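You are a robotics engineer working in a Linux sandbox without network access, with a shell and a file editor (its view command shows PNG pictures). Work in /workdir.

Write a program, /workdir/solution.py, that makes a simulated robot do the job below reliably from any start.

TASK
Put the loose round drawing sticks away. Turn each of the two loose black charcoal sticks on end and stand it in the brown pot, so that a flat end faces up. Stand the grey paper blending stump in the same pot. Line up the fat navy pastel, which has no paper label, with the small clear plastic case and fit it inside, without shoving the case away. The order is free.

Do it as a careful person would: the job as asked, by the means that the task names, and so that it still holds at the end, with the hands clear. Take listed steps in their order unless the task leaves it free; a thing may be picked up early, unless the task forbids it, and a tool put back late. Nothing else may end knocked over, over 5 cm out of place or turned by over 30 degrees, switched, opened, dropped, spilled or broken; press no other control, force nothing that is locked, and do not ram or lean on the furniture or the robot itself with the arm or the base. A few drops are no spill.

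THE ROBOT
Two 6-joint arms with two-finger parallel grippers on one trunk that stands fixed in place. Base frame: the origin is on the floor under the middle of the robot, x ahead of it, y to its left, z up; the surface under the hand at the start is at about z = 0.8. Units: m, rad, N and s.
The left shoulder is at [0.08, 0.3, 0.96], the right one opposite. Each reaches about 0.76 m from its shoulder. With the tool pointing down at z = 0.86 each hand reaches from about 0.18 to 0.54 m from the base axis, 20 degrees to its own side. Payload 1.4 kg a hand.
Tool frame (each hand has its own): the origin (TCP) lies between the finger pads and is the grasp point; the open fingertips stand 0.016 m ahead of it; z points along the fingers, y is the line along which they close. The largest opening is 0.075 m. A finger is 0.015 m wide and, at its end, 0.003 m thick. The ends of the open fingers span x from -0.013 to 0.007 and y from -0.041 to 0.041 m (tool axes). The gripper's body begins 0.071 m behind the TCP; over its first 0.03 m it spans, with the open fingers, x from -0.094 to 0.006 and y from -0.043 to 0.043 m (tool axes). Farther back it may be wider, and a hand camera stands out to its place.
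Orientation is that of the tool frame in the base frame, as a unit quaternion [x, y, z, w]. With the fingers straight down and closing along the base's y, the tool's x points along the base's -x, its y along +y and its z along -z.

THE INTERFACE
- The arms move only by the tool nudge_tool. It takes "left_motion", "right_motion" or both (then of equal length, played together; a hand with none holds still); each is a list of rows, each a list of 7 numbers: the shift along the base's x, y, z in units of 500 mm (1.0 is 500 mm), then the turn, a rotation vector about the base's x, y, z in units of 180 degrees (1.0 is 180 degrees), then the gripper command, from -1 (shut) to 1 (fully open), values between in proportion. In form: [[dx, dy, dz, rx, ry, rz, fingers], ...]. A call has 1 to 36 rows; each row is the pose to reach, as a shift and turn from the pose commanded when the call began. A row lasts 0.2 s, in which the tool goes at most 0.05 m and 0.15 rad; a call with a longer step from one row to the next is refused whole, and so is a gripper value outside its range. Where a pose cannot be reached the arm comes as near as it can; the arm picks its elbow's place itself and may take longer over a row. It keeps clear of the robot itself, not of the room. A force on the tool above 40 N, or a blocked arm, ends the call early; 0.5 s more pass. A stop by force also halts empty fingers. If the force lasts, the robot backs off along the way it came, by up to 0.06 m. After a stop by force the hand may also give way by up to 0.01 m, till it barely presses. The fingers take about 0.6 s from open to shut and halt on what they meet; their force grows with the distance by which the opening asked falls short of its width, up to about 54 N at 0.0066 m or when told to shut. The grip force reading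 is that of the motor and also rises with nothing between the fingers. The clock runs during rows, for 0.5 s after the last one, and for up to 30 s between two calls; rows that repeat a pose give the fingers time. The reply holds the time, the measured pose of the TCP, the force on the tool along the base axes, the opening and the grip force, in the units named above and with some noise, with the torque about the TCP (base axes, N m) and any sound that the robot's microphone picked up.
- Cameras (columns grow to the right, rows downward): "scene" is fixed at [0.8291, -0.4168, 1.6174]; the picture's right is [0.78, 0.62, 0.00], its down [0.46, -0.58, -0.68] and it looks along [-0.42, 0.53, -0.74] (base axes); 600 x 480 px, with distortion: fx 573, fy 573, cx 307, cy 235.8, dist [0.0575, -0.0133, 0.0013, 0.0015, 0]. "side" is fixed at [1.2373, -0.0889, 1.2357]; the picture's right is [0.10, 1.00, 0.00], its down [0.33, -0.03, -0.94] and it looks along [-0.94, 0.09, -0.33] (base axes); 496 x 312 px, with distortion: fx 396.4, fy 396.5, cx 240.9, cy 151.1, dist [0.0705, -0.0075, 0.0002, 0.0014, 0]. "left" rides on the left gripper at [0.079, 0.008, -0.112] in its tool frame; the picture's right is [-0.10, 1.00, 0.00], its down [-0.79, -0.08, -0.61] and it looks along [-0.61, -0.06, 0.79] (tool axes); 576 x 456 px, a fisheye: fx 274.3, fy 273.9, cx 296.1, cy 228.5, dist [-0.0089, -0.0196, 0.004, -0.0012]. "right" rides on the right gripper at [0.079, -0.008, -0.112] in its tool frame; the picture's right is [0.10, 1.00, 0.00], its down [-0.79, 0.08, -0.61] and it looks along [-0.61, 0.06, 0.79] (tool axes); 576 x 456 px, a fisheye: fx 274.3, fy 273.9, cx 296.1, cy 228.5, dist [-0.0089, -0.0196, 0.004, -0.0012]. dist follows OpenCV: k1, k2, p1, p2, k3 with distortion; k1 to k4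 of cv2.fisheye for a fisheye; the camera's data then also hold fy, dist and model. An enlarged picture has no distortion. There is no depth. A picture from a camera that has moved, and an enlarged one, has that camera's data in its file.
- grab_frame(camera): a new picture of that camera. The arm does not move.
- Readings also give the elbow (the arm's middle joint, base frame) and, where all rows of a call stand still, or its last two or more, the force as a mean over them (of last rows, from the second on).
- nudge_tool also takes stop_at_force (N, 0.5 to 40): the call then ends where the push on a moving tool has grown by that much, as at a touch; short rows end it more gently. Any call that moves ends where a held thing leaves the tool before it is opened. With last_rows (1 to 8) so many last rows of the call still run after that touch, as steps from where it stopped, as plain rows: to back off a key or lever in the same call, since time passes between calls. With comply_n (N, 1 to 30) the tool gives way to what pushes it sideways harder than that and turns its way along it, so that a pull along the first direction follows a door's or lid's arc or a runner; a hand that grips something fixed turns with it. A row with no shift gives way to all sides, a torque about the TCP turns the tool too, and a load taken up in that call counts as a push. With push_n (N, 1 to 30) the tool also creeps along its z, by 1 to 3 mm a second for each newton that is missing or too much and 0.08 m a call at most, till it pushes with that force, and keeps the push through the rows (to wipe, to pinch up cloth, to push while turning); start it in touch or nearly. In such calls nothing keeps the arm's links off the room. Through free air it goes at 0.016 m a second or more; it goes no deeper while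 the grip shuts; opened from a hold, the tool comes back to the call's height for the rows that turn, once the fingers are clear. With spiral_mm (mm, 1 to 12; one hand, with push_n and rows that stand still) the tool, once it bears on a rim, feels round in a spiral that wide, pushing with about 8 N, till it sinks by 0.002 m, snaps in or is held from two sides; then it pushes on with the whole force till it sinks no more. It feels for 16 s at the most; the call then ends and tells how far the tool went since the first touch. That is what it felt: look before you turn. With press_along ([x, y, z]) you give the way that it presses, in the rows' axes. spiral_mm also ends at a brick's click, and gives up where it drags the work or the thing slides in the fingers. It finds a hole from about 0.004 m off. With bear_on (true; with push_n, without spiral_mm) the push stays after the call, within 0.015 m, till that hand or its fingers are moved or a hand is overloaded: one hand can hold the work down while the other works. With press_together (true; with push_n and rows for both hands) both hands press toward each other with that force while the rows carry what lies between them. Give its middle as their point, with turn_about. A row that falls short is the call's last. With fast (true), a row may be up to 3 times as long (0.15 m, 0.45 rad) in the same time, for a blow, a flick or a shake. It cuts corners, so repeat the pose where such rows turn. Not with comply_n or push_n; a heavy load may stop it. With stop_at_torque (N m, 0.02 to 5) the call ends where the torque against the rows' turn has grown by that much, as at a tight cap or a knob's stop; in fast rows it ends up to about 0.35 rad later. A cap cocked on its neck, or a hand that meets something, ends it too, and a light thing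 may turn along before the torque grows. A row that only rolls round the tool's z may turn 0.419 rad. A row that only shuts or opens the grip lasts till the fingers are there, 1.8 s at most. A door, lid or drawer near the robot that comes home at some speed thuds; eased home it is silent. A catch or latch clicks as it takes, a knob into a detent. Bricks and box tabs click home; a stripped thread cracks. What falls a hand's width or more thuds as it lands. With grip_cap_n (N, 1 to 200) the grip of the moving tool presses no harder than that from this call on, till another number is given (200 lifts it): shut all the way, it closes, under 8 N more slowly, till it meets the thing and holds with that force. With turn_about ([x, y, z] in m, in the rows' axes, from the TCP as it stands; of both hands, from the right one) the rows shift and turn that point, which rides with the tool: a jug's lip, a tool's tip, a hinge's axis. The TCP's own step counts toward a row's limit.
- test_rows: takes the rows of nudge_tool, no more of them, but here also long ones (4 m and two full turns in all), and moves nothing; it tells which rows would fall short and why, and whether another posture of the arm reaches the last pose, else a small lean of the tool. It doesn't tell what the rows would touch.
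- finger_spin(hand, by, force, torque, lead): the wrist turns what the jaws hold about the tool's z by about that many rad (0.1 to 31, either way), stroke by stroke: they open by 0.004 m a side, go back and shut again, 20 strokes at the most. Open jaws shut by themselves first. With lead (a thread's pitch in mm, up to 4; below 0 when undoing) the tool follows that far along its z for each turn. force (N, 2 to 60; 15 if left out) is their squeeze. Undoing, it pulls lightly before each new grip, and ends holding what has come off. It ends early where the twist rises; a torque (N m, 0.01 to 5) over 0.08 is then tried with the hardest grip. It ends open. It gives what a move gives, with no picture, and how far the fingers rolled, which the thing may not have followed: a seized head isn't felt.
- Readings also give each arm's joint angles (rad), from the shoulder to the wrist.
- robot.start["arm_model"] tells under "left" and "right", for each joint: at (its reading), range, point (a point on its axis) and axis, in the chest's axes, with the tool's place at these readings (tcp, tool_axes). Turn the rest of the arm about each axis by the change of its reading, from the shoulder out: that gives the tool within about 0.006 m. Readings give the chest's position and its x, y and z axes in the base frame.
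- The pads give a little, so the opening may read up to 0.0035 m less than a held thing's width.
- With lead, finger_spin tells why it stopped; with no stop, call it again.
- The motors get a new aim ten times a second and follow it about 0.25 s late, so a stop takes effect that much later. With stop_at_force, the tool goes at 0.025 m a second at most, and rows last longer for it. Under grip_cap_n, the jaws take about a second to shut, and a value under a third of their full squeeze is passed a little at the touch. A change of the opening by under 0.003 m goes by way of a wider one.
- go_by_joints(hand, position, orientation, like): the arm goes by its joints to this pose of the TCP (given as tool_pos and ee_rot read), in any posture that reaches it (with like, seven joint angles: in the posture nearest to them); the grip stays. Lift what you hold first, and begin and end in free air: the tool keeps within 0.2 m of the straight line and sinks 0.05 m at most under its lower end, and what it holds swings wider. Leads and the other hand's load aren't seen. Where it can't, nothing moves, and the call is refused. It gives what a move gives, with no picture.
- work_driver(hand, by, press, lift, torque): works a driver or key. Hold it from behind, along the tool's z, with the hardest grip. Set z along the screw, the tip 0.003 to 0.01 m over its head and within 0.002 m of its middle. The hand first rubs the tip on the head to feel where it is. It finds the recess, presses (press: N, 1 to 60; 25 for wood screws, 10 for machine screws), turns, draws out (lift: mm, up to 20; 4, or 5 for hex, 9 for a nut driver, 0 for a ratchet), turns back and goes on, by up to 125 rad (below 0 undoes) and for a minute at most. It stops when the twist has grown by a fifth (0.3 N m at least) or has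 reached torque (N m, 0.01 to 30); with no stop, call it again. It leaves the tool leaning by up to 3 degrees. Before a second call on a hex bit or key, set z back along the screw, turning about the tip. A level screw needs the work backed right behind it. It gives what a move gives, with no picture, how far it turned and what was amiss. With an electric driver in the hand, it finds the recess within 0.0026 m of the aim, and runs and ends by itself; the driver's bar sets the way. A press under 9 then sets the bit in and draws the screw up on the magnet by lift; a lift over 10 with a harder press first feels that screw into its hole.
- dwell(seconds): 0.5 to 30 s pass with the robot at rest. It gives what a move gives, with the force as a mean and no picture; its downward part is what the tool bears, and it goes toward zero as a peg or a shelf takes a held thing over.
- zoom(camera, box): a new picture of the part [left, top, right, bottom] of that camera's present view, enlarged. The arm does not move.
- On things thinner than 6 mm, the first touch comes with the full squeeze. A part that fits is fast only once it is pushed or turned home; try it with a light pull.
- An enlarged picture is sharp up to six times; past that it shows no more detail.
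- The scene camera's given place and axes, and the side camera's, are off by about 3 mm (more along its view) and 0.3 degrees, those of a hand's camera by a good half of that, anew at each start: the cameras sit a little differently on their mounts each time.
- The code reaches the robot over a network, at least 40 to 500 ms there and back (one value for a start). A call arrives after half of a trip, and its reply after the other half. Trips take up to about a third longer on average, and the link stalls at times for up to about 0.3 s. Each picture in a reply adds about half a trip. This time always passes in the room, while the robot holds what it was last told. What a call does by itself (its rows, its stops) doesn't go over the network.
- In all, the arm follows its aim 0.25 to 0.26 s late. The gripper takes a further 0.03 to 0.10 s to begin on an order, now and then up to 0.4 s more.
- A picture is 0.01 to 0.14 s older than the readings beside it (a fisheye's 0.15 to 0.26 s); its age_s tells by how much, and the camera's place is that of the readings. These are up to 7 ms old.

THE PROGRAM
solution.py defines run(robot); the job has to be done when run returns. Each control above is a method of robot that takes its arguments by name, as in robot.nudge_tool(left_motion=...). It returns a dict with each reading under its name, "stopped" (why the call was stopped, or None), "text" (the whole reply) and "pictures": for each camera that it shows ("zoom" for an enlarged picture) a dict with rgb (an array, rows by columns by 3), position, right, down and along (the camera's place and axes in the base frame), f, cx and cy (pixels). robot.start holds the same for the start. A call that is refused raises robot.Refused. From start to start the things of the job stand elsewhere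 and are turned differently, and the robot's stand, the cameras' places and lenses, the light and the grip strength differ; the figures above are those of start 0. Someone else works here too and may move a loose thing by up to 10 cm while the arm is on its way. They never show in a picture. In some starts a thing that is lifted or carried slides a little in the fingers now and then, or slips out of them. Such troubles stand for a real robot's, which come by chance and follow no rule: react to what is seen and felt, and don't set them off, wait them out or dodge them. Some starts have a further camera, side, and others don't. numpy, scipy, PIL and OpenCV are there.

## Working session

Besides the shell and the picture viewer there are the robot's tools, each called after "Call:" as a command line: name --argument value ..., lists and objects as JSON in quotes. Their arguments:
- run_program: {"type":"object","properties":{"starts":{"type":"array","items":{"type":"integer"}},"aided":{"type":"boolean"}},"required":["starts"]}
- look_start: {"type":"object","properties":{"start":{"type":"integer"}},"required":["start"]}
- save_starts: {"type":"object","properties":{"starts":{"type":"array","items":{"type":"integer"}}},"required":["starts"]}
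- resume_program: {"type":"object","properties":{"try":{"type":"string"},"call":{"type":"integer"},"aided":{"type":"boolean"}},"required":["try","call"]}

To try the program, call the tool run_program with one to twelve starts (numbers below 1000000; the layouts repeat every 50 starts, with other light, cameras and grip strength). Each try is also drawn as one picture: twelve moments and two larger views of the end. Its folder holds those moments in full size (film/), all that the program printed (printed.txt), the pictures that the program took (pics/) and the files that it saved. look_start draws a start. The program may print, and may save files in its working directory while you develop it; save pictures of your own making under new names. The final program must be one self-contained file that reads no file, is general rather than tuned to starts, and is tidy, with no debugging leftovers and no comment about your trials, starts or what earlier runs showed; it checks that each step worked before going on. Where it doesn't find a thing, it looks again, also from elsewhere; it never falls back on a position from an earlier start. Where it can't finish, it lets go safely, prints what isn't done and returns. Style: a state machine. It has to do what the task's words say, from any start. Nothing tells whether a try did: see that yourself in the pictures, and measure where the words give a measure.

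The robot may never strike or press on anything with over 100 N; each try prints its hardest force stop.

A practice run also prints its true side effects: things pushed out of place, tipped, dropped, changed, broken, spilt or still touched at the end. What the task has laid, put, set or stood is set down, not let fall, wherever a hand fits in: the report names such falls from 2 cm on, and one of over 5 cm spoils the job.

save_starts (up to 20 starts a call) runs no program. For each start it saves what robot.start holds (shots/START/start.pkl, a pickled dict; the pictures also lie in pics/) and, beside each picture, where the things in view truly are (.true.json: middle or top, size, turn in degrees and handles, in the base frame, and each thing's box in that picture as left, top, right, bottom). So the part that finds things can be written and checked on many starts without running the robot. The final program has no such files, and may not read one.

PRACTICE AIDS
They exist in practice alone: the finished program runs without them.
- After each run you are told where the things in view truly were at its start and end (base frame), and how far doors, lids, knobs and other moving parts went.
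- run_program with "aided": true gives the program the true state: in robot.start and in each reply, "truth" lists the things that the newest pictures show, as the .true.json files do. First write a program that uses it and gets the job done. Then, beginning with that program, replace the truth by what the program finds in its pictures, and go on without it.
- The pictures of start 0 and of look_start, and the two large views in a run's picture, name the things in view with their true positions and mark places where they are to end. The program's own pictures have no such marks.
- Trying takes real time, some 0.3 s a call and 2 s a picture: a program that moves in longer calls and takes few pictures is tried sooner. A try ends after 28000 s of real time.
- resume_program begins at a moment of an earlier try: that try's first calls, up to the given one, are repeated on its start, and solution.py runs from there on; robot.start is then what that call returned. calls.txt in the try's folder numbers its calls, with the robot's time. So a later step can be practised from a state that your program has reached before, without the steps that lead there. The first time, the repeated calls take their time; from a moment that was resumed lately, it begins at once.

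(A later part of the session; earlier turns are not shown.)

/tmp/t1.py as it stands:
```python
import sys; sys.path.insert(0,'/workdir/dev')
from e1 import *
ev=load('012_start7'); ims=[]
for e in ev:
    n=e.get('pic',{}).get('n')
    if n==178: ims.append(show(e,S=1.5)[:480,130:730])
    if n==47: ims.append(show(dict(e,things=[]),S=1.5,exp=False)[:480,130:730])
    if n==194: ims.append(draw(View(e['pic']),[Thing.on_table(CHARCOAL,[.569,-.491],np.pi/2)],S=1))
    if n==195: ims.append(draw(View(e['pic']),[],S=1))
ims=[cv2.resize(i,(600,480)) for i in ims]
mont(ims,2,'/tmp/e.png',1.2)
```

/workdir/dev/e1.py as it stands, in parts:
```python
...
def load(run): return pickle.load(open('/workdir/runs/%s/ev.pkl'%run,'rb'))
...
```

```bash
cd /workdir && cat src/e_job.py
```

```text
# ------------------------------------------------------------------ measuring

def search_window(kind, edge):
    """Centre and reach of the part of the table where such a thing can be."""
    if kind is POT:
        return np.array([0.68, 0.03]), (0.24, 0.32)
    return np.array([(edge + 0.74) / 2, 0.02]), ((0.74 - edge) / 2, 0.385)


def near(view, expected, reach, margin=0.0):
    """The thing that best matches an expected one, with its ends in the same order.
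    Its score has to pass the least one of its kind by the margin."""
    def unlikeness(thing):
        return (np.linalg.norm(thing.middle - expected.middle) / 0.1
                + abs(line_angle(thing.yaw - expected.yaw)) - 2 * thing.score)

    kind = expected.kind
    fits = [fit_lying(view, guess, ranged=True)
            for guess in rough_places(view, kind, expected.middle[:2], (reach, reach), 5)]
    seen = min((thing for thing in fits if thing.score >= kind.least_score + margin
                and abs(thing.middle[2] - expected.middle[2]) < 0.035 and lies_free(view, thing)),
               key=unlikeness, default=None)
    if seen and np.cos(seen.yaw - expected.yaw) < 0:
        seen.pose = seen.pose @ turn(np.pi * UP)
    return seen


def refit_stick(view, pose, guess):
    """Fit a held stick, whose weight may have swung it about the fingertips or drawn it out."""
    kind, axis, y = guess.kind, guess.pose[:3, 0], pose[:3, 1]
    pinch = carry(pose, [STICK_PINCH])[0]
    slides = ([turn(-y * swing * DEGREE, pinch) for swing in range(4, 42, 2)]
              + [shift(axis * way) for way in np.arange(0.006, 0.02, 0.002)])
    skews = [shift(y * aside) @ turn(pose[:3, 2] * skew * DEGREE, pinch)
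             for aside, skew in product((-0.0015, 0, 0.0015), (-1.5, 0, 1.5))]
    start = max((skew @ slide @ guess.pose for slide, skew in product(slides, skews)),
                key=lambda moved: agreement(view, kind, moved, 0.0012))
    still = fit(view, guess, [axis, y], [y, np.cross(axis, y)], origin(pose))
    slid = fit(view, Thing(kind, start), [y], [np.cross(start[:3, 0], y)], pinch)
    for stick in (still, slid):
        stick.score = agreement(view, kind, stick.pose, 0.001)
    return slid if slid.score > max(still.score + 0.06, 0.55) else still


def follow_held(view, pose, held):
    """A held thing's pose in the tool frame, after whatever it has slid."""
    guess = Thing(held.kind, pose @ held.pose)
    if held.kind is PASTEL:
        across, down, ray = view.sight_axes(guess.middle)
        seen = fit(View(view.picture, view.eye), guess, [across, down, 2 * ray], [pose[:3, 2]])
    else:
        seen = refit_stick(view, pose, guess)
    if seen.score < held.kind.least_score - 0.05:
        seen = guess
    view.hide(seen.surface, margin=3)
    return Thing(held.kind, np.linalg.inv(pose) @ seen.pose, seen.score)


def sight_pot(view, expected):
    """The pot from close by: where it is, and how it seems to lean; None if it isn't there."""
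    def brown_share(pose):
        inside = view.sample(interior(POT, *outlines(view, POT, pose)[0][1:]))
        return np.mean(~(inside[..., 1] > usual - 0.2))

    usual = np.nanmedian(view.colours[..., 1])
    across, down, ray = view.sight_axes(expected.middle)
    steps = np.arange(-0.048, 0.049, 0.006)
    guesses = [shift(a * across + b * down + c * ray) @ expected.pose
               for a, b, c in product(steps, steps, (-0.015, 0.015))]
    guesses.sort(key=lambda pose: -agreement(view, POT, pose, 0.003))
    guesses = [pose for pose in guesses[:40] if brown_share(pose) > 0.62]
    fits = [fit(view, Thing(POT, pose), [across, down, 2 * ray], 0.7 * np.eye(3)[:2],
                origin(pose) + UP * POT.height / 2) for pose in guesses[:4]]
    return next(iter(surest(fits, POT.least_score)), None)


def sight_case(view, expected):
    """The case from close by, with the tilt that it seems to have; None if it isn't there.
    Nearer fits are favoured, since the inner faces of its walls outline a case farther off."""
    def merit(case):
        return agreement(view, CASE, case.pose, 0.001) - 2 * np.linalg.norm(case.middle - view.eye)

    fits = []
    for case in filter(None, (expected, near(view, expected, 0.035))):
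        along, across = case.pose[:3, :2].T
        ray = view.sight_axes(case.middle)[2]
        fits += [fit(view, Thing(CASE, shift(depth * ray + way * along) @ case.pose),
                     [along, across, 2 * ray], [UP, across])
                 for depth, way in ((0, 0), (-0.01, -0.004), (-0.01, 0.004))]
    return max((case for case in fits if case.score >= CASE.least_score), key=merit, default=None)


def pot_mouth(view, pot):
    """Colours on a patch that covers the pot's mouth and what stands out of it."""
    return view.sample(level_grid(pot.middle[:2], (0.06, 0.06), 0.001, TABLE + POT.height + 0.01))


def has_gained(before, after):
    """Does one patch show something as wide as a stick that the other lacks?"""
    change = np.nan_to_num(after - before)
    changed = (np.abs(change - np.median(change, (0, 1))) > (0.3, 0.2)).any(-1)
    return cv2.morphologyEx(np.uint8(changed), cv2.MORPH_OPEN, np.ones((4, 4))).sum() > 60


def lies_in(pastel, case):
    along, across, _ = (pastel.middle - case.middle) @ case.pose[:3, :3]
    return (abs(along) < 0.036 and abs(across) < 0.008
            and abs(line_angle(pastel.yaw - case.yaw)) < 12 * DEGREE)


# ----------------------------------------------------------- the state machine

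class State(Enum):
    SURVEY = auto()
    CHOOSE = auto()
    APPROACH = auto()
    GRIP = auto()
    STAND = auto()
    ALIGN = auto()
    INSERT = auto()
    RELOCATE = auto()
    LAY = auto()
    FINISH = auto()
    END = auto()


class Job:
    """Each state is a method that does one step, checks it and returns the next state."""
    MOST_FETCHES = 20
    ORDER = {CHARCOAL: 0, STUMP: 4, PASTEL: 6}

    def __init__(self, robot):
        self.robot = robot
        self.arms = {side: Arm(robot, side) for side in SHOULDERS}
        self.world = self.plan = self.held = None
        self.seen = None  # what the hand is making for, as its camera last showed it
        self.stowing = None  # how the hand holds the pastel once that lies in the case
        self.stood = []  # kinds of the sticks seen to stand in the pot
        self.released = None  # kind of a stick let go in the pot and not yet seen there
        self.mouth = None  # the pot's mouth at the last survey
        self.boxed = False
        self.mirages = []  # things that the hand's camera did not bear out
        self.setbacks = []
        self.fetches = self.retries = 0

    @property
    def arm(self):
        return self.arms[self.plan.grasp.side]

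    def wanted(self):
        """How many things of each kind should be in sight on the table."""
        return {POT: 1, PASTEL: int(not self.boxed), CASE: int(not self.boxed),
                CHARCOAL: 2 - self.stood.count(CHARCOAL), STUMP: 1 - self.stood.count(STUMP)}

    def grab(self, camera):
        return View(self.robot.grab_frame(camera=camera)["pictures"][camera])

    def enlarge(self, scene, points):
        """An enlarged scene picture round some points."""
        pixels = scene.pixels(points)
        size = np.array(scene.colours.shape[1::-1])
        half = size / 2 * np.clip(1.3 * (np.ptp(pixels, axis=0) / size).max(), 0.25, 1)
        centre = np.clip((pixels.min(0) + pixels.max(0)) / 2, half, size - half)
        frame = [int(edge) for edge in (*(centre - half), *(centre + half))]
        return View(self.robot.zoom(camera="scene", box=frame)["pictures"]["zoom"])

    def spot(self, scene, kind, edge, count, hidden=()):
        """Things of one kind in the scene picture; doubtful ones are checked in an enlargement.
        More than the count are only believed if they are plain to see."""
        things, plain = [], kind.least_score + 0.2
        for guess in find(scene, kind, *search_window(kind, edge), leniency=0.15)[:count + 3]:
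            surplus = sum(thing.score > plain for thing in things) >= count
            if surplus and guess.score < plain:
                break
            if guess.score < 0.8 or surplus:
                close = self.enlarge(scene, guess.surface)
                for thing in hidden:
                    close.hide(thing.surface)
                guess = max(find(close, kind, guess.middle, (0.012, 0.012), 2, leniency=1),
                            key=lambda thing: thing.score)
            if self.is_credible(scene, guess, things):
                things.append(guess)
        things.sort(key=lambda thing: 0.2 * self.doubts(thing) - thing.score)
        return things[:count] + [thing for thing in things[count:]
                                 if thing.score > plain and not self.doubts(thing)]

    def doubts(self, thing):
        """How often the hand's camera has looked for this thing in vain."""
        return sum(other.kind is thing.kind and other.coincides(thing) for other in self.mirages)

    def is_credible(self, view, thing, known, margin=0.0):
        return (thing.score >= thing.kind.least_score + margin + 0.08 * self.doubts(thing)
                and lies_free(view, thing)
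                and not any(other.kind is thing.kind and other.distance_to(thing.middle) < 0.003
                            for other in known))

    def other_views(self, scene):
        """Further pictures of the table, from ever farther afield."""
        for centre in product((0.38, 0.62), (-0.25, 0.0, 0.25)):
            patch = level_grid(centre, (0.14, 0.14), 0.0699, TABLE)
            yield self.enlarge(scene, patch.reshape(-1, 3))
        if "side" in self.robot.start["pictures"]:
            yield self.grab("side")
        for arm in self.arms.values():
            sign = np.sign(SHOULDERS[arm.side][1])
            for x, y in ((0.33, 0.25), (0.33, 0.08), (0.46, 0.12)):
                arm.swing(shift([x, sign * y, 0.97]) @ tool_axes(np.pi - sign * 0.5, -0.35),
                          self.world)
                yield arm.look()
            arm.park(self.world)

    def survey(self):
        """Clear the view, see what the last step did, and find what is left."""
        for arm in self.arms.values():
            arm.park(self.world)
        scene = self.grab("scene")
        edge = table_edge(scene)
        things = self.spot(scene, POT, edge, 1)[:1]
        if things:
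            mouth = pot_mouth(self.enlarge(scene, things[0].surface), things[0])
            if self.released and (self.mouth is None or has_gained(self.mouth, mouth)):
                self.stood.append(self.released)
            self.mouth = mouth
        elif self.released:
            self.stood.append(self.released)
        self.released = None
        for kind in STICKS:
            things += self.spot(scene, kind, edge, self.wanted()[kind])
        pastels = self.spot(scene, PASTEL, edge, 1)[:1]
        for pastel in pastels:
            scene.hide(pastel.surface, margin=1)
        things += pastels + self.spot(scene, CASE, edge, 1, pastels)[:1]
        self.world = World(scene, edge, things, self.setbacks)
        self.search(scene)
        pastel, case = self.world.one(PASTEL), self.world.one(CASE)
        if pastel and case:
            self.boxed = lies_in(pastel, case)
        return State.CHOOSE

    def search(self, scene):
        """Look again, also from elsewhere, for things that the scene picture didn't show."""
        def missing():
            return [kind for kind, count in self.wanted().items()
                    if sum(thing.kind is kind for thing in self.world.things) < count]

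        for view in self.other_views(scene) if missing() else ():
            for kind in missing():
                for thing in find(view, kind, *search_window(kind, self.world.edge)):
                    if kind in missing() and self.is_credible(view, thing, self.world.things, 0.12):
                        self.world.swap(None, thing)
            if not missing():
                break

    def loose(self):
        return [thing for thing in self.world.things
                if thing.kind in STICKS or thing.kind is PASTEL and not self.boxed]

    def choose(self):
        """Take up the thing that is easiest to stow next."""
        world = self.world
        plans = [best_plan(world, thing, len(self.stood)) for thing in self.loose()
                 if world.one(POT if thing.kind in STICKS else CASE)]
        plans = [plan for plan in plans if plan]
        if not plans or self.fetches >= self.MOST_FETCHES:
            return State.FINISH
        self.plan = min(plans, key=lambda plan: plan.cost + self.ORDER[plan.thing.kind]
                        + 20 * (self.wanted()[plan.thing.kind] < 1))
        self.fetches += 1
        self.retries = 0
        return State.APPROACH

    def note_setback(self):
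        self.setbacks.append((self.plan.grasp.side, self.plan.grasp.pose(self.plan.thing)))

    def give_up_grasp(self):
        self.note_setback()
        return State.SURVEY

    def approach(self):
        """Bring the open hand over the thing, and see whether it lies as planned."""
        arm, world, thing = self.arm, self.world, self.plan.thing
        for other in self.arms.values():
            if other is not arm:
                other.park(world)
        arm.opening = approach_gap(thing.kind)
        if not arm.swing(raised(self.plan.grasp.pose(thing), HOVER), world):
            return self.give_up_grasp()
        self.seen = seen = near(arm.look(), thing, 0.06, margin=0.055)
        if seen is None:
            self.mirages.append(thing)
            return self.give_up_grasp()
        if (np.linalg.norm((seen.middle - thing.middle)[:2]) > 0.035
                or abs(line_angle(seen.yaw - thing.yaw)) > 15 * DEGREE):
            world.swap(thing, seen.laid_flat())
            return State.CHOOSE
        return State.GRIP

    def straddle_stick(self, seen):
        """Set the fingertips on the table on both sides of a stick; returns it as seen then."""
        arm, grasp = self.arm, self.plan.grasp
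        for _ in range(3):
            if not arm.touch_table(grasp.reachable_pose(seen.laid_flat())):
                return None
            seen = near(arm.look(), seen.laid_flat(), 0.025, margin=-0.1)  # in the hand's shade
            if seen is None:
                return None
            pose = grasp.reachable_pose(seen.laid_flat())
            if (np.linalg.norm(arm.miss(pose, STICK_PINCH)[:2]) < 0.005
                    and abs(turn_between(arm.pose, pose)[2]) < 6 * DEGREE):
                break
        return seen.laid_flat()

    def straddle_pastel(self, seen):
        """Steer the fingertips to the pastel's ends by eye; returns it as seen then."""
        arm, grasp = self.arm, self.plan.grasp
        for _ in range(4):
            if not arm.settle(grasp.reachable_pose(seen), 0.0012, PASTEL_PINCH):
                return None
            view = arm.look()
            tracked = fit_lying(view, seen, ranged=True)  # quick, as the arm sags while it waits
            seen = tracked if tracked.score > 0.75 else near(view, seen, 0.025)
            if seen is None:
                return None
            miss = arm.miss(grasp.reachable_pose(seen), PASTEL_PINCH) @ arm.pose[:3, :3]
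            if (np.abs(miss) < (0.002, 0.004, 0.002)).all():
                break
        return seen

    def grip(self):
        """Get the fingers round the thing, shut them and lift it."""
        arm, thing = self.arm, self.plan.thing
        seen = (self.straddle_stick if thing.kind in STICKS else self.straddle_pastel)(self.seen)
        if seen is None:
            return self.give_up_grasp()
        arm.set_fingers(0)
        self.held = as_gripped(arm.pose, seen, self.plan.grasp)
        if not arm.holds(thing.kind):
            arm.set_fingers(approach_gap(thing.kind))
            return self.give_up_grasp()
        self.world.swap(thing)
        arm.rise(HOVER + 0.02)
        if self.plan.stopover or not arm.holds(thing.kind):
            return State.LAY
        return State.STAND if thing.kind in STICKS else State.ALIGN

    def stand(self):
        """Turn the held stick on end, lower it into the pot and let go of it there."""
        arm, world, kind, slot = self.arm, self.world, self.held.kind, len(self.stood)
        self.held = follow_held(arm.look(), arm.pose, self.held)
        poses = pot_poses(world, arm.side, self.held, world.one(POT), slot, margin=0.0)
        if poses is None:
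            self.note_setback()
            return State.LAY
        arm.misread = 0.0
        if not arm.swing(poses[0], world, self.held):
            return State.LAY
        arm.play([arm.pose], rest=5)  # a long arm sways for a while
        if not arm.holds(kind):
            return State.LAY
        view = arm.look()
        self.held = follow_held(view, arm.pose, self.held)
        pot = sight_pot(view, world.one(POT))
        if pot is None:
            return State.RELOCATE
        levelling = turn(np.cross(pot.pose[:3, 2], UP), origin(arm.pose))
        askew = np.linalg.inv(arm.pose) @ levelling @ arm.pose
        pot = Thing(POT, levelling @ pot.pose)
        stick = Thing(kind, askew @ self.held.pose)
        poses = (pot_poses(world, arm.side, stick, pot, slot, margin=0.003)
                 or pot_poses(world, arm.side, stick, pot, slot, margin=-0.003))
        if poses is None:
            self.note_setback()
            return State.LAY
        lookout, entry, seated, _ = poses
        if not (arm.go(raised(entry, 0.035), pace=0.015) and arm.go(entry, pace=0.008)):
            return State.LAY
        left = arm.lower(seated, foot_of(stick))
        if 0.012 < left < POT.height - 0.02 and arm.holds(kind):
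            arm.wiggle(0.008 * arm.pose[:3, 1], 0.004)
            left = arm.lower(seated, foot_of(stick))
        if left > 0.025 and arm.holds(kind):
            arm.go(raised(entry, 0.045), raised(lookout, 0.04))
            return State.RELOCATE
        arm.set_fingers(approach_gap(kind))
        self.released = kind
        arm.go(raised(entry, 0.01), raised(lookout, 0.01), pace=0.015)
        return State.SURVEY

    def seat(self):
        """The tool's pose at which the held pastel would lie in the case as last seen."""
        case = self.seen
        rest = case.middle + UP * (FLOOR + (PASTEL.height - CASE.height) / 2)
        pose = self.stowing.reachable_pose(case)
        skew = line_angle(case.yaw - Thing(PASTEL, pose @ self.held.pose).yaw)
        return pinned(turn(skew * UP) @ pose, self.held.middle, rest)

    def gauge(self):
        """Look at the held pastel and the case. Returns how far the pastel is from its seat:
        along the case, across it and above it; None if one of the two is gone."""
        arm = self.arm
        if not arm.holds(PASTEL):
            return None
        view = arm.look()
        self.held = follow_held(view, arm.pose, self.held)
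        case = sight_case(view, self.seen)
        if case is None:
            return None
        self.seen = case
        return -arm.miss(self.seat(), self.held.middle) @ case.pose[:3, :3]

    def align(self):
        """Carry the pastel over the case and line the two up by eye."""
        arm, world = self.arm, self.world
        self.seen, self.stowing = world.one(CASE), case_grasp(world, arm.side)
        if self.stowing is None:
            return State.LAY
        arm.swing(raised(self.seat(), CASE_DEPTH + 0.025), world, self.held)
        for _ in range(6):
            offset = self.gauge()
            if offset is None:
                return State.RELOCATE
            if ((np.abs(offset) < (0.008, 0.0012, CASE_DEPTH + 0.004)).all()
                    and abs(turn_between(arm.pose, self.seat())[2]) < 1.5 * DEGREE):
                break
            height = CASE_DEPTH + (0.006 if offset[2] > CASE_DEPTH + 0.015 else 0.0)
            arm.settle(raised(self.seat(), height), 0.001, self.held.middle)
        return State.INSERT if abs(offset[1]) < 0.003 else State.RELOCATE

    def insert(self):
        """Ease the pastel down till its lower half is in the case, and let go of it there.
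        Any deeper, the tapering fingers would wedge in the case."""
        arm = self.arm
        aim = raised(self.seat(), 0.0125)
        for _ in range(2):  # sticky joints may leave it short at first
            arm.go(aim, pace=0.004)
            short = -arm.miss(aim, self.held.middle)
            astray = abs(short @ self.seen.pose[:3, 1])
            if not 0.003 < short[2] < 0.007 or astray > 0.0025:
                break
        if not arm.holds(PASTEL):
            return State.LAY
        if (short[2] > 0.007 or astray > 0.004) and self.retries < 2:
            self.retries += 1
            arm.rise(0.025, pace=0.008)
            return State.ALIGN
        if short[2] > 0.003:
            arm.rise(short[2] / 2)
        # Fingers that open while they leave the case cannot lift it with them.
        for opening, height in ((approach_gap(CASE), 0.018), (FULL_GAP, 0.045)):
            arm.set_fingers(opening)
            arm.rise(height, pace=0.008)
        view, case = arm.look(), self.seen
        pastel = near(view, Thing(PASTEL, case.pose), 0.03)
        if pastel:
            view.hide(pastel.surface, margin=3)
            self.boxed = lies_in(pastel, near(view, case, 0.02) or case)
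        return State.SURVEY

    def relocate(self):
        """The pot or the case wasn't where it should be: find it anew, with the thing in hand."""
        arm, world = self.arm, self.world
        target, state = (POT, State.STAND) if self.held.kind in STICKS else (CASE, State.ALIGN)
        self.retries += 1
        if self.retries > 2 or not arm.holds(self.held.kind):
            return State.LAY
        arm.swing(raised(self.plan.grasp.pose(self.plan.thing), HOVER + 0.01), world, self.held)
        found = self.spot(self.grab("scene"), target, world.edge, 1)
        if not found or not arm.holds(self.held.kind):
            return State.LAY
        world.swap(world.one(target), found[0])
        return state

    def lay(self):
        """Set down what is still in the hand: at its stopover, or else where it came from."""
        arm, world, grasp = self.arm, self.world, self.plan.grasp
        kind, pose = self.held.kind, grasp.pose(self.plan.thing)
        if self.plan.stopover:
            options = grasps(world, arm.side, self.plan.stopover, [grasp.lean / DEGREE], 0)
            pose = next(option for option in options if not option.flip).pose(self.plan.stopover)
        if arm.laden:
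            arm.swing(raised(pose, HOVER), world, self.held)
        if arm.laden:
            arm.touch_table(pose)
            arm.set_fingers(max(approach_gap(kind), arm.gap + 0.02))
            arm.rise(HOVER + 0.02, pace=0.01)
        return State.SURVEY

    def finish(self):
        for arm in self.arms.values():
            arm.park(self.world)
        undone = [f"a {kind.name} is not seen to stand in the pot" for kind in STICKS
                  for _ in range(max(self.wanted()[kind],
                                     sum(thing.kind is kind for thing in self.loose())))]
        undone += ["the navy pastel is not seen to lie in its case"] * (not self.boxed)
        print("Not done: " + "; ".join(undone) if undone else "Everything is put away.")
        return State.END


def run(robot):
    job, state = Job(robot), State.SURVEY
    while state is not State.END:
        state = getattr(job, state.name.lower())()
```

```bash
cd /workdir && cat src/a_head.py src/c_arm.py; cat dev/t1.py; cat dev/build.sh; ls runs/021_start1000
```

```text
"""Put the loose drawing sticks away.

Two charcoal sticks and the blending stump are stood in the pot, and the navy
pastel is laid in its clear case. A state machine surveys the table, picks one
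thing, stows it and surveys again, so a thing that was moved or has slipped is
simply found and fetched once more.

Poses are 4 x 4 matrices in the base frame; many functions take stacks of them.
"""
from dataclasses import dataclass
from enum import Enum, auto
from itertools import product

import cv2
import numpy as np
from scipy.spatial.transform import Rotation

UP = np.array([0.0, 0.0, 1.0])
DEGREE = np.pi / 180
TABLE = 0.8
FLOOR = 0.004  # thickness of the bottom of both the pot and the case


# -------------------------------------------------------------------- geometry

def heading(yaw):
    return np.stack([np.cos(yaw), np.sin(yaw), np.zeros_like(yaw)], -1)


def shift(vector):
    vector = np.asarray(vector, float)
    pose = np.tile(np.eye(4), vector.shape[:-1] + (1, 1))
    pose[..., :3, 3] = vector
    return pose


def turn(vector, about=(0, 0, 0)):
    """The motion that turns by a rotation vector about a point."""
    vector = np.array(vector, float)
    pose = shift(np.zeros_like(vector))
    pose[..., :3, :3] = Rotation.from_rotvec(vector.reshape(-1, 3)).as_matrix().reshape(
        vector.shape + (3,))
    return shift(about) @ pose @ shift(np.negative(about))


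def turn_between(start, end):
    return Rotation.from_matrix(end[:3, :3] @ start[:3, :3].T).as_rotvec()


def origin(pose):
    return pose[..., :3, 3]


def carry(pose, points):
    """Points that are given in a pose's own frame, in the frame outside."""
    return np.asarray(points) @ np.swapaxes(pose[..., :3, :3], -1, -2) + pose[..., None, :3, 3]


def pinned(pose, point, place):
    """The pose, shifted so that a point of its own frame comes to a place."""
    return shift(place - carry(pose, [point])[..., 0, :]) @ pose


def tool_axes(yaw, lean=0.0, roll=0.0):
    """Fingers down and the tool's x toward yaw; rolled about that line, then leaned toward it."""
    x, y = np.eye(3)[:2]
    return (turn(np.multiply.outer(yaw, UP)) @ turn(np.multiply.outer(np.pi + roll, x))
            @ turn(np.multiply.outer(lean, y)))


def line_angle(angle):
    """The angle between two undirected lines, within a quarter turn."""
    return (angle + np.pi / 2) % np.pi - np.pi / 2


# -------------------------------------------------------------------- the arms

SHOULDERS = {"left": np.array([0.06, 0.3, 0.96]), "right": np.array([0.06, -0.3, 0.96])}
SHOULDER_LINK, UPPER_ARM, FOREARM, WRIST_LINK = 0.02, 0.264, 0.2522, 0.074
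ELBOW_BEND = 0.2404  # the elbow's reading when the arm is straight
WRIST_TO_TOOL = np.array([0.044, 0.0, 0.1663])
LONGEST_SPAN = UPPER_ARM + FOREARM - 0.002  # any straighter, the elbow may snap through
JOINT_LOW = np.array([-2.5, -1.536, 0.36, -1.536, -1.536, -2.059])
JOINT_HIGH = np.array([2.5, 2.059, 3.054, 1.536, 1.536, 2.059])
FULL_GAP = 0.075
GRIP_FORCE = 20
MOST_ROWS = 36
FINGER_OUTLINE = [(0.006, 0.016), (-0.0055, 0.016), (-0.018, 0.0), (-0.028, -0.01),
                  (-0.037, -0.02), (-0.052, -0.03), (-0.066, -0.04), (-0.092, -0.052),
                  (0.006, -0.052), (0.006, -0.02), (0.006, 0.0)]
GRIPPER_BODY = list(product((-0.094, -0.044, 0.006), (-0.043, 0.043), (-0.071, -0.1)))
CAMERA_BODY = list(product((0.062, 0.096), (-0.025, 0.025), (-0.129, -0.095)))
HAND_BODY = np.array(GRIPPER_BODY + CAMERA_BODY)


def finger_points(gap):
    """Corner points of the two fingers in the tool frame, those of the tip first."""
    return np.array([[[x, side * (gap / 2 + thickness), z] for x, z in FINGER_OUTLINE
                      for thickness in (0, 0.003 + 0.06 * (0.016 - z))] for side in (-1, 1)])


def hand_points(gap):
    return np.concatenate([*finger_points(gap), HAND_BODY])


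def tip_height(pose, gap):
    """How far the lowest corner of the fingertips is above the table."""
    return carry(pose, finger_points(gap)[:, :4].reshape(-1, 3))[..., 2].min(-1) - TABLE


def tool_pose(side, joints):
    """The tool's pose for six joint angles."""
    out = heading(joints[0])

    def along(angle):
        return np.sin(angle) * out + np.cos(angle) * UP

    pitch = joints[1:4].sum()
    wrist = (SHOULDERS[side] + SHOULDER_LINK * out + UPPER_ARM * along(joints[1])
             + FOREARM * along(joints[1] + joints[2] - ELBOW_BEND) + WRIST_LINK * along(pitch))
    z = np.cos(joints[4]) * along(pitch) + np.sin(joints[4]) * np.cross(UP, out)
    unrolled = along(pitch + np.pi / 2)
    x = np.cos(joints[5]) * unrolled + np.sin(joints[5]) * np.cross(z, unrolled)
    pose = shift(wrist)
    pose[:3, :3] = np.column_stack([x, np.cross(z, x), z])
    return pose @ shift(WRIST_TO_TOOL)


def solve_joints(side, pose):
    """Joint angles for tool poses or as near as can be, and how much reach is left there."""
    x, z = pose[..., :3, 0], pose[..., :3, 2]
    wrist = origin(pose @ shift(-WRIST_TO_TOOL)) - SHOULDERS[side]
    azimuth = np.arctan2(wrist[..., 1], wrist[..., 0])
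    out = heading(azimuth)
    pitch = np.arctan2((z * out).sum(-1), z[..., 2]) % (2 * np.pi)
    ahead = (wrist * out).sum(-1) - SHOULDER_LINK - WRIST_LINK * np.sin(pitch)
    above = wrist[..., 2] - WRIST_LINK * np.cos(pitch)
    span = np.hypot(ahead, above)
    elbow = np.arccos((np.clip(span, 0.05, LONGEST_SPAN)**2 - UPPER_ARM**2 - FOREARM**2)
                      / (2 * UPPER_ARM * FOREARM))
    shoulder = (np.arctan2(ahead, above)
                - np.arctan2(FOREARM * np.sin(elbow), UPPER_ARM + FOREARM * np.cos(elbow)))
    unrolled = np.cos(pitch)[..., None] * out - np.sin(pitch)[..., None] * UP
    joints = np.stack([
        azimuth, shoulder, elbow + ELBOW_BEND, pitch - shoulder - elbow - ELBOW_BEND,
        np.arcsin(np.clip((z * np.cross(UP, out)).sum(-1), -1, 1)),
        np.arctan2((x * np.cross(z, unrolled)).sum(-1), (x * unrolled).sum(-1))], -1)
    slack = np.minimum(joints - JOINT_LOW, JOINT_HIGH - joints).min(-1)
    return joints, np.minimum(UPPER_ARM + FOREARM - span, 0.12 * slack)


def spare_reach(side, *poses):
    return np.min([solve_joints(side, pose)[1] for pose in poses], 0)


def trunk_room(pose):
    """How much nearer to the trunk the robot would let the hand come."""
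    return np.minimum(carry(pose, GRIPPER_BODY)[..., 0].min(-1) - 0.178,
                      carry(pose, CAMERA_BODY)[..., 0].min(-1) - 0.125)


def raised(pose, height):
    return shift(np.multiply.outer(height, UP)) @ pose


def between(start, end, part):
    return (shift((origin(end) - origin(start)) * part)
            @ turn(turn_between(start, end) * part, origin(start)) @ start)


def straight(start, end, pace=0.02):
    """Rows from one pose to another along a line, at most pace apart."""
    way, spin = origin(end) - origin(start), turn_between(start, end)
    count = int(max(np.linalg.norm(way) / pace, np.linalg.norm(spin) / min(0.12, 6 * pace))) + 1
    return [between(start, end, (row + 1) / count) for row in range(count)]


def eased(joints):
    """Rows along a path of joint angles, slower at its ends and where the arm is stretched."""
    steps = np.abs(np.diff(joints[:, :3], axis=0)).max(1)
    done, elbow = np.cumsum(steps) - steps / 2, joints[1:, 2]
    paces = np.minimum(np.sqrt(0.025 * elbow * np.minimum(done, steps.sum() - done) + 1e-9),
                       0.01 + 0.1 * elbow)
    return np.concatenate([np.linspace(start, end, int(count) + 2)[1:]
                           for start, end, count in zip(joints, joints[1:], steps / paces)])


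def camera_pose(picture):
    pose = shift(picture["position"])
    pose[:3, :3] = Rotation.from_matrix(
        np.column_stack([picture["right"], picture["down"], picture["along"]])).as_matrix()
    return pose


class Arm:
    """One arm. Its joints are soft and sticky, so every move is measured from where the
    tool has really got to, and exact poses are always approached from above."""

    def __init__(self, robot, side):
        self.robot, self.side = robot, side
        self.opening = FULL_GAP
        self.misread = 0.0  # how much too high the readings are, as last felt on the table
        self.parked = False
        self.read(robot.start)
        self.aim = self.joints  # what the motors are told, which the soft joints trail
        self.mount = np.linalg.inv(camera_pose(robot.start["pictures"][side])) @ self.reading

    def read(self, reply):
        self.reading = shift(reply[f"{self.side}_tool_pos"]) @ turn(
            Rotation.from_quat(reply[f"{self.side}_ee_rot"]).as_rotvec())
        self.gap = reply[f"{self.side}_finger_gap"]
        self.posture = reply[f"{self.side}_joint angles"]

    @property
    def joints(self):
        return solve_joints(self.side, self.reading)[0]

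    @property
    def pose(self):
        return raised(self.reading, -self.misread)

    @property
    def laden(self):
        return self.opening == 0 and self.gap > 0.004

    def holds(self, kind):
        width = kind.length if kind is PASTEL else kind.width
        return self.laden and -0.0045 < self.gap - width < 0.004

    def play(self, path, rest=1):
        """Go through these poses; False if the move was cut short."""
        self.parked = False
        aims = solve_joints(self.side, raised(path, self.misread))[0] + self.aim - self.joints
        aims = eased(np.vstack([self.aim, np.clip(aims, JOINT_LOW, JOINT_HIGH)]))
        aims = np.vstack([aims] + [aims[-1]] * rest)
        for part in np.split(aims, range(MOST_ROWS, len(aims), MOST_ROWS)):
            start, *poses = (tool_pose(self.side, joints) for joints in (self.aim, *part))
            rows = [np.round([*(origin(pose) - origin(start)) / 0.5,
                              *turn_between(start, pose) / np.pi,
                              2 * self.opening / FULL_GAP - 1], 6).tolist() for pose in poses]
            try:
                reply = self.robot.nudge_tool(**{f"{self.side}_motion": rows},
                                              grip_cap_n=GRIP_FORCE)
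            except self.robot.Refused:
                return False
            self.read(reply)
            self.aim = self.joints if reply["stopped"] else part[-1]
            if reply["stopped"]:
                return False
        return True

    def anchor(self, pose):
        """Go to a pose as such, not by a shift, so that the motors' aim is known exactly."""
        try:
            reply = self.robot.go_by_joints(
                hand=self.side, position=origin(pose).tolist(), like=list(self.posture),
                orientation=Rotation.from_matrix(pose[:3, :3]).as_quat().tolist())
        except self.robot.Refused:
            return False
        self.read(reply)
        self.aim = self.joints if reply["stopped"] else solve_joints(self.side, pose)[0]
        return not reply["stopped"]

    def go(self, *poses, pace=0.02):
        stops = [self.pose, *poses]
        return self.play([row for start, end in zip(stops, poses)
                          for row in straight(start, end, pace)])

    def rise(self, height, pace=0.015):
        return self.go(raised(self.pose, height), pace=pace)

    def set_fingers(self, opening):
        self.opening = min(opening, FULL_GAP)
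        self.play([self.pose], rest=0)

    def miss(self, pose, point=(0, 0, 0)):
        """From where a point of the tool frame is to where it would be at that pose."""
        return carry(pose, [point])[0] - carry(self.pose, [point])[0]

    def settle(self, pose, tolerance, point=(0, 0, 0)):
        """Come down onto a pose, and do so again while a point of the tool frame misses it."""
        for _ in range(3):
            if not self.go(raised(pose, 0.016), pose, pace=0.008):
                return False
            if np.linalg.norm(self.miss(pose, point) * [1, 1, 0.6]) < tolerance:
                break
        return True

    def lower(self, pose, point):
        """Ease a point of the tool frame down to a pose, till it is there or rests on something,
        and take the pressure off again. Returns how far short it has stayed."""
        left, strain = -self.miss(pose, point)[2], 0.0
        for _ in range(16):
            if left < 0.002 or strain > (0.007 if left < 0.008 else 0.032):
                break
            step = np.clip(left / 2, 0.006, 0.025 if strain < 0.008 else 0.008)
            goal = between(self.pose, pose, min(step / left, 1))
            moved = self.go(raised(goal, min(left - step, 0)), pace=0.008)
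            progress = left + self.miss(pose, point)[2]
            left -= progress
            strain = np.clip(step - progress, 0, step) + (strain if progress < 0.003 else 0)
            if not moved:
                return left
        self.rise(0.7 * strain)
        return left

    def wiggle(self, stroke, sink):
        """Go to and fro, and less far sideways, while sinking: what sticks then comes free."""
        parts = np.linspace(0, 1, 25)[1:, None]
        self.play(shift(np.sin(6 * np.pi * parts) * stroke
                        + np.sin(4 * np.pi * parts) * np.cross(UP, stroke) * 0.45
                        - parts * sink * UP) @ self.pose)

    def swing(self, pose, world=None, load=None):
        """Go far by turning the joints evenly, arching over what is in the way."""
        start = solve_joints(self.side, self.pose)[0]
        end = solve_joints(self.side, raised(pose, 0.016))[0]
        points = hand_points(max(self.gap, self.opening))
        if load is not None:
            points = np.concatenate([points, load.surface[::6]])
        parts = np.linspace(0, 1, int(np.abs(end - start).max() / 0.09) + 8)
        for arch in np.arange(0, 0.4, 0.04):
            path = np.array([tool_pose(self.side, start + (end - start) * part
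                                       - np.eye(6)[1] * arch * np.sin(np.pi * part))
                             for part in parts])
            if world is None or world.lets_pass(carry(path, points)):
                break
        stops = [self.pose, *path[1:]]
        rows = [row for a, b in zip(stops, stops[1:]) for row in straight(a, b, 0.04)]
        return self.play(rows + straight(path[-1], pose, 0.008))

    def park(self, world):
        """Go beside the table's work area, out of the scene camera's way."""
        if self.parked:
            return
        sign = np.sign(SHOULDERS[self.side][1])
        if tip_height(self.pose, self.gap) < 0.04:
            self.rise(0.06)
        self.misread, self.opening = 0.0, FULL_GAP / 2
        pose = shift([0.22, sign * 0.47, 0.95]) @ tool_axes(np.pi + sign * 0.8)
        self.parked = any(self.swing(pose, world) and self.anchor(pose) for _ in range(3))

    def touch_table(self, pose):
        """Lower the fingertips onto the table at that pose, and so learn where the table is."""
        pose = raised(pose, -tip_height(pose, self.gap))
        aim = raised(pose, -0.004)
        self.go(raised(pose, 0.032), aim, pace=0.008)
        pressed = origin(self.pose)[2] - origin(aim)[2]
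        for _ in range(5):
            before = origin(self.pose)[2]
            self.rise(-0.006)
            pressed += 0.006 - (before - origin(self.pose)[2])
            if pressed > 0.007 and before - origin(self.pose)[2] < 0.0025:
                break
        else:
            return False
        height = tip_height(self.pose, self.gap)
        if pressed > 0.012:
            self.rise(pressed - 0.009)
        self.misread += height
        return abs(self.misread) < 0.022

    def look(self):
        """A picture of the hand's camera once it is at rest, with the fingers blanked out."""
        for _ in range(5):
            picture = self.robot.grab_frame(camera=self.side)["pictures"][self.side]
            before, self.reading = self.reading, camera_pose(picture) @ self.mount
            if np.linalg.norm(origin(self.reading) - origin(before)) < 0.0012:
                break
        view = View(picture, picture["position"] - UP * self.misread)
        for finger in finger_points(self.gap):
            view.hide(carry(self.pose, finger))
        return view


from e1 import *
import glob,os
def lean(q):
    L=q['size'][0]; w=q['size'][1]; ext=q['foot_top_z'][1]-q['foot_top_z'][0]
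    th=np.radians(np.arange(5,60,0.1)); return np.degrees(th[np.argmin(np.abs(L*np.cos(th)+1.2*w*np.sin(th)-ext))])
A=[]
for a in sys.argv[1:]:
  for run in sorted(glob.glob('/workdir/runs/%s*'%a)):
    run=os.path.basename(run); ev=load(run); o=run+': '; last=None
    for e in ev:
        if e['tag']!='scene': continue
        pot=[q for q in e['truth'] if q['name']=='brush water pot']
        if not pot: continue
        c=np.array(pot[0]['centre']); ins=[q for q in e['truth'] if q['name'] in('charcoal stick','paper blending stump') and q['centre'][2]>0.84]
        s=' '.join('%s%.0f(r%.0f)'%(q['name'][0],lean(q),1000*np.linalg.norm((q['centre']-c)[:2])) for q in ins)
        if s and len(ins)!=last: o+='| '+s+' '
        last=len(ins)
    A+=[lean(q) for q in ins if q['name'][0]=='c']; print(o)
print(np.percentile(A,[0,10,25,50,75,90,100]).round(1))
cd /workdir; cat src/[a-z]_*.py > dev/sol.py
if [ "$1" = final ]; then cp dev/sol.py solution.py; else cat dev/sol.py dev/hook.py > solution.py; fi
calls.txt
film
film.png
pics
printed.txt
solution.py
```

View /workdir/runs/021_start1000/film.png

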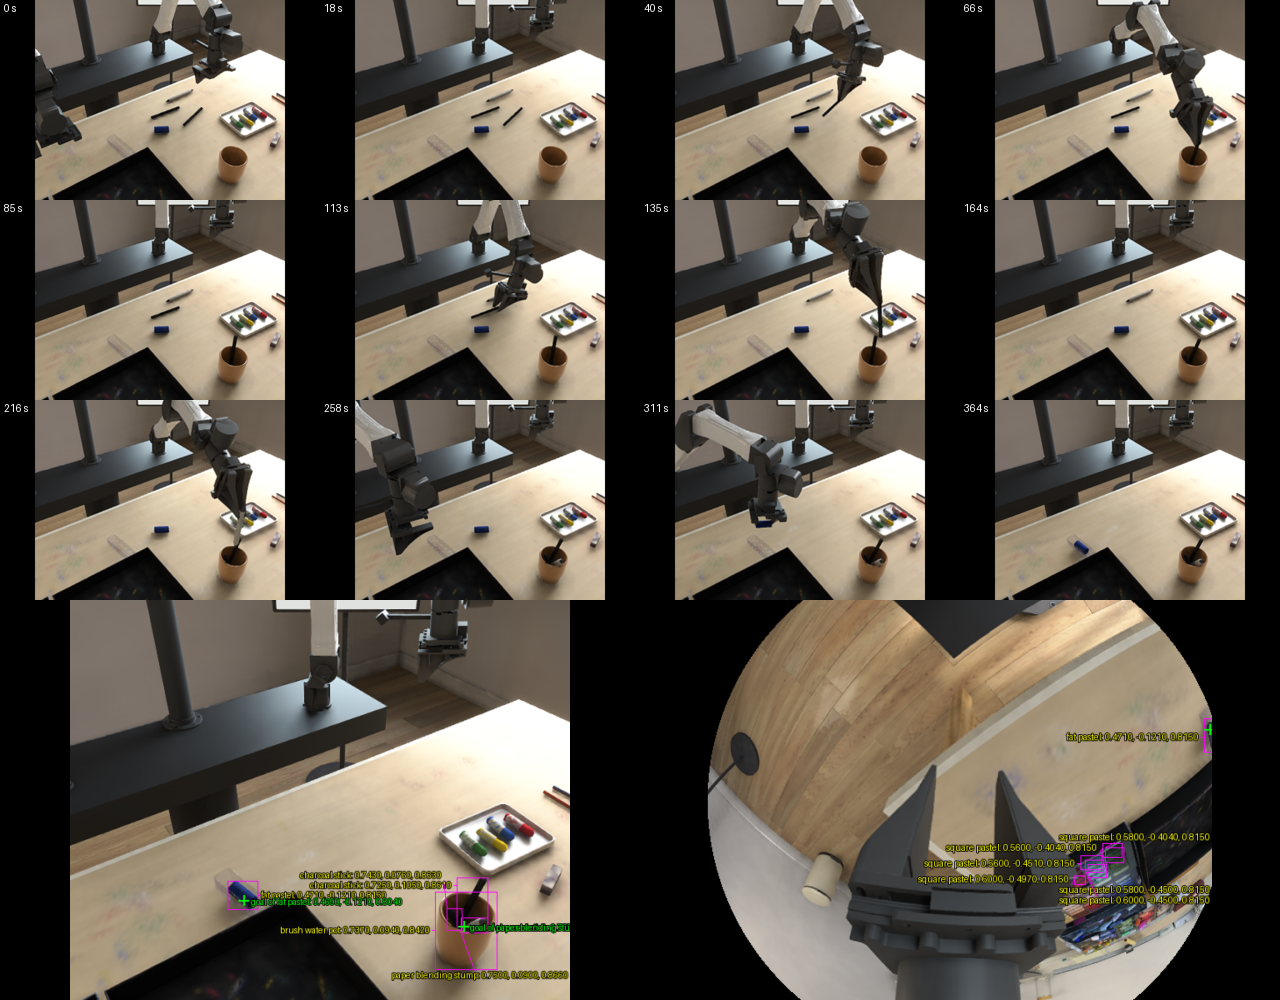

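```bash
cd /workdir/dev && python3 t1.py 018 019 020; python3 - <<'E'
import json,glob
f=sorted(glob.glob('/workdir/shots/0/pics/*scene*.true.json')+glob.glob('/workdir/shots/0/*scene*.true.json'))
print(f)
for q in json.load(open(f[0])):
    if isinstance(q,dict) and any(k in q.get('name','') for k in ('pot','charcoal','stump','goal','fat pastel')): print(q)
E
```

```text
018_start11: | c23(r18) | c23(r18) c31(r12) | c11(r25) c29(r16) p26(r18) 
018_start14: | c21(r20) | c26(r19) p27(r17) | c5(r2) c26(r21) p29(r16) 
018_start25: | c21(r19) | c31(r11) c21(r21) | c28(r15) c17(r24) p13(r23) 
018_start30: | c19(r20) | c31(r12) c23(r23) | c26(r18) c28(r19) p18(r21) 
018_start39: | p18(r22) | c23(r20) p29(r15) | c23(r20) c11(r10) p27(r19) 
018_start45: | c11(r11) | c26(r16) c29(r13) | c24(r18) c28(r17) p33(r14) 
018_start8: | c23(r20) | c28(r18) p22(r19) | c5(r7) c28(r16) p20(r23) 
018_start9: | c21(r19) | c27(r15) c17(r21) | c26(r17) c19(r21) p16(r23) 
019_start16: | c27(r17) | c26(r16) c28(r17) | c24(r16) c26(r19) p16(r23) 
019_start17: | c29(r14) | c23(r18) c29(r15) | c26(r17) c27(r17) p7(r6) 
019_start19: | c26(r17) | c24(r18) c17(r22) | c17(r21) c21(r22) p32(r14) 
019_start24: | c5(r8) | c23(r19) c60(r187) | c26(r21) c23(r19) p32(r13) 
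019_start26: | c11(r9) | c32(r13) c23(r18) | c30(r16) c17(r22) p16(r23) 
019_start28: | c19(r20) | c19(r20) c26(r16) | c17(r20) c24(r21) p7(r24) 
019_start29: | c28(r15) | c29(r16) c11(r11) | c26(r18) c21(r22) p30(r14) 
019_start31: | c24(r17) | c28(r18) p22(r20) | c29(r14) c21(r20) p16(r23) 
019_start32: | c26(r16) | c31(r13) c27(r19) | c30(r14) c23(r22) p7(r2) 
019_start33: | c19(r19) | c23(r21) c24(r16) | c26(r20) c23(r18) p7(r13) 
019_start34: | c23(r18) | c21(r18) c21(r20) | c11(r24) c21(r22) p18(r22) 
019_start35: | c26(r18) | c23(r19) c21(r22) | c15(r22) c27(r20) p23(r19) 
020_start11: | c23(r19) | c23(r19) c31(r11) | c15(r24) c26(r17) p30(r11) 
020_start19: | c26(r17) | c26(r18) c11(r24) | c21(r21) c11(r25) p20(r22) 
020_start36: | c27(r15) | c11(r25) c21(r20) | c29(r16) c15(r23) p16(r22) 
020_start37: | c23(r18) | c26(r18) c23(r17) | c23(r21) c23(r19) p16(r22) 
020_start40: | c21(r18) | c23(r19) c27(r17) | c19(r22) c27(r18) p31(r13) 
020_start41: | c31(r11) | c27(r15) c30(r14) | c24(r22) c26(r18) p7(r11) 
020_start42: | c23(r18) | c23(r19) c31(r12) | c23(r19) c30(r14) p20(r22) 
020_start44: | c24(r17) | c28(r17) c21(r19) | c26(r20) c15(r22) p18(r22) 
020_start46: | c24(r18) | c11(r24) c26(r17) | c11(r26) c30(r16) p18(r22) 
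020_start47: | c19(r19) | c23(r19) c32(r11) | c17(r23) c32(r13) p16(r23) 
020_start48: | c26(r16) | c21(r19) c26(r19) | c11(r22) c26(r19) p18(r21) 
020_start49: | c26(r17) | c26(r18) c26(r18) | c21(r22) c28(r19) p24(r19) 
[ 5.5 11.1 17.2 23.4 25.9 29.3 32.5]
['/workdir/shots/0/pics/000_scene.true.json']
```

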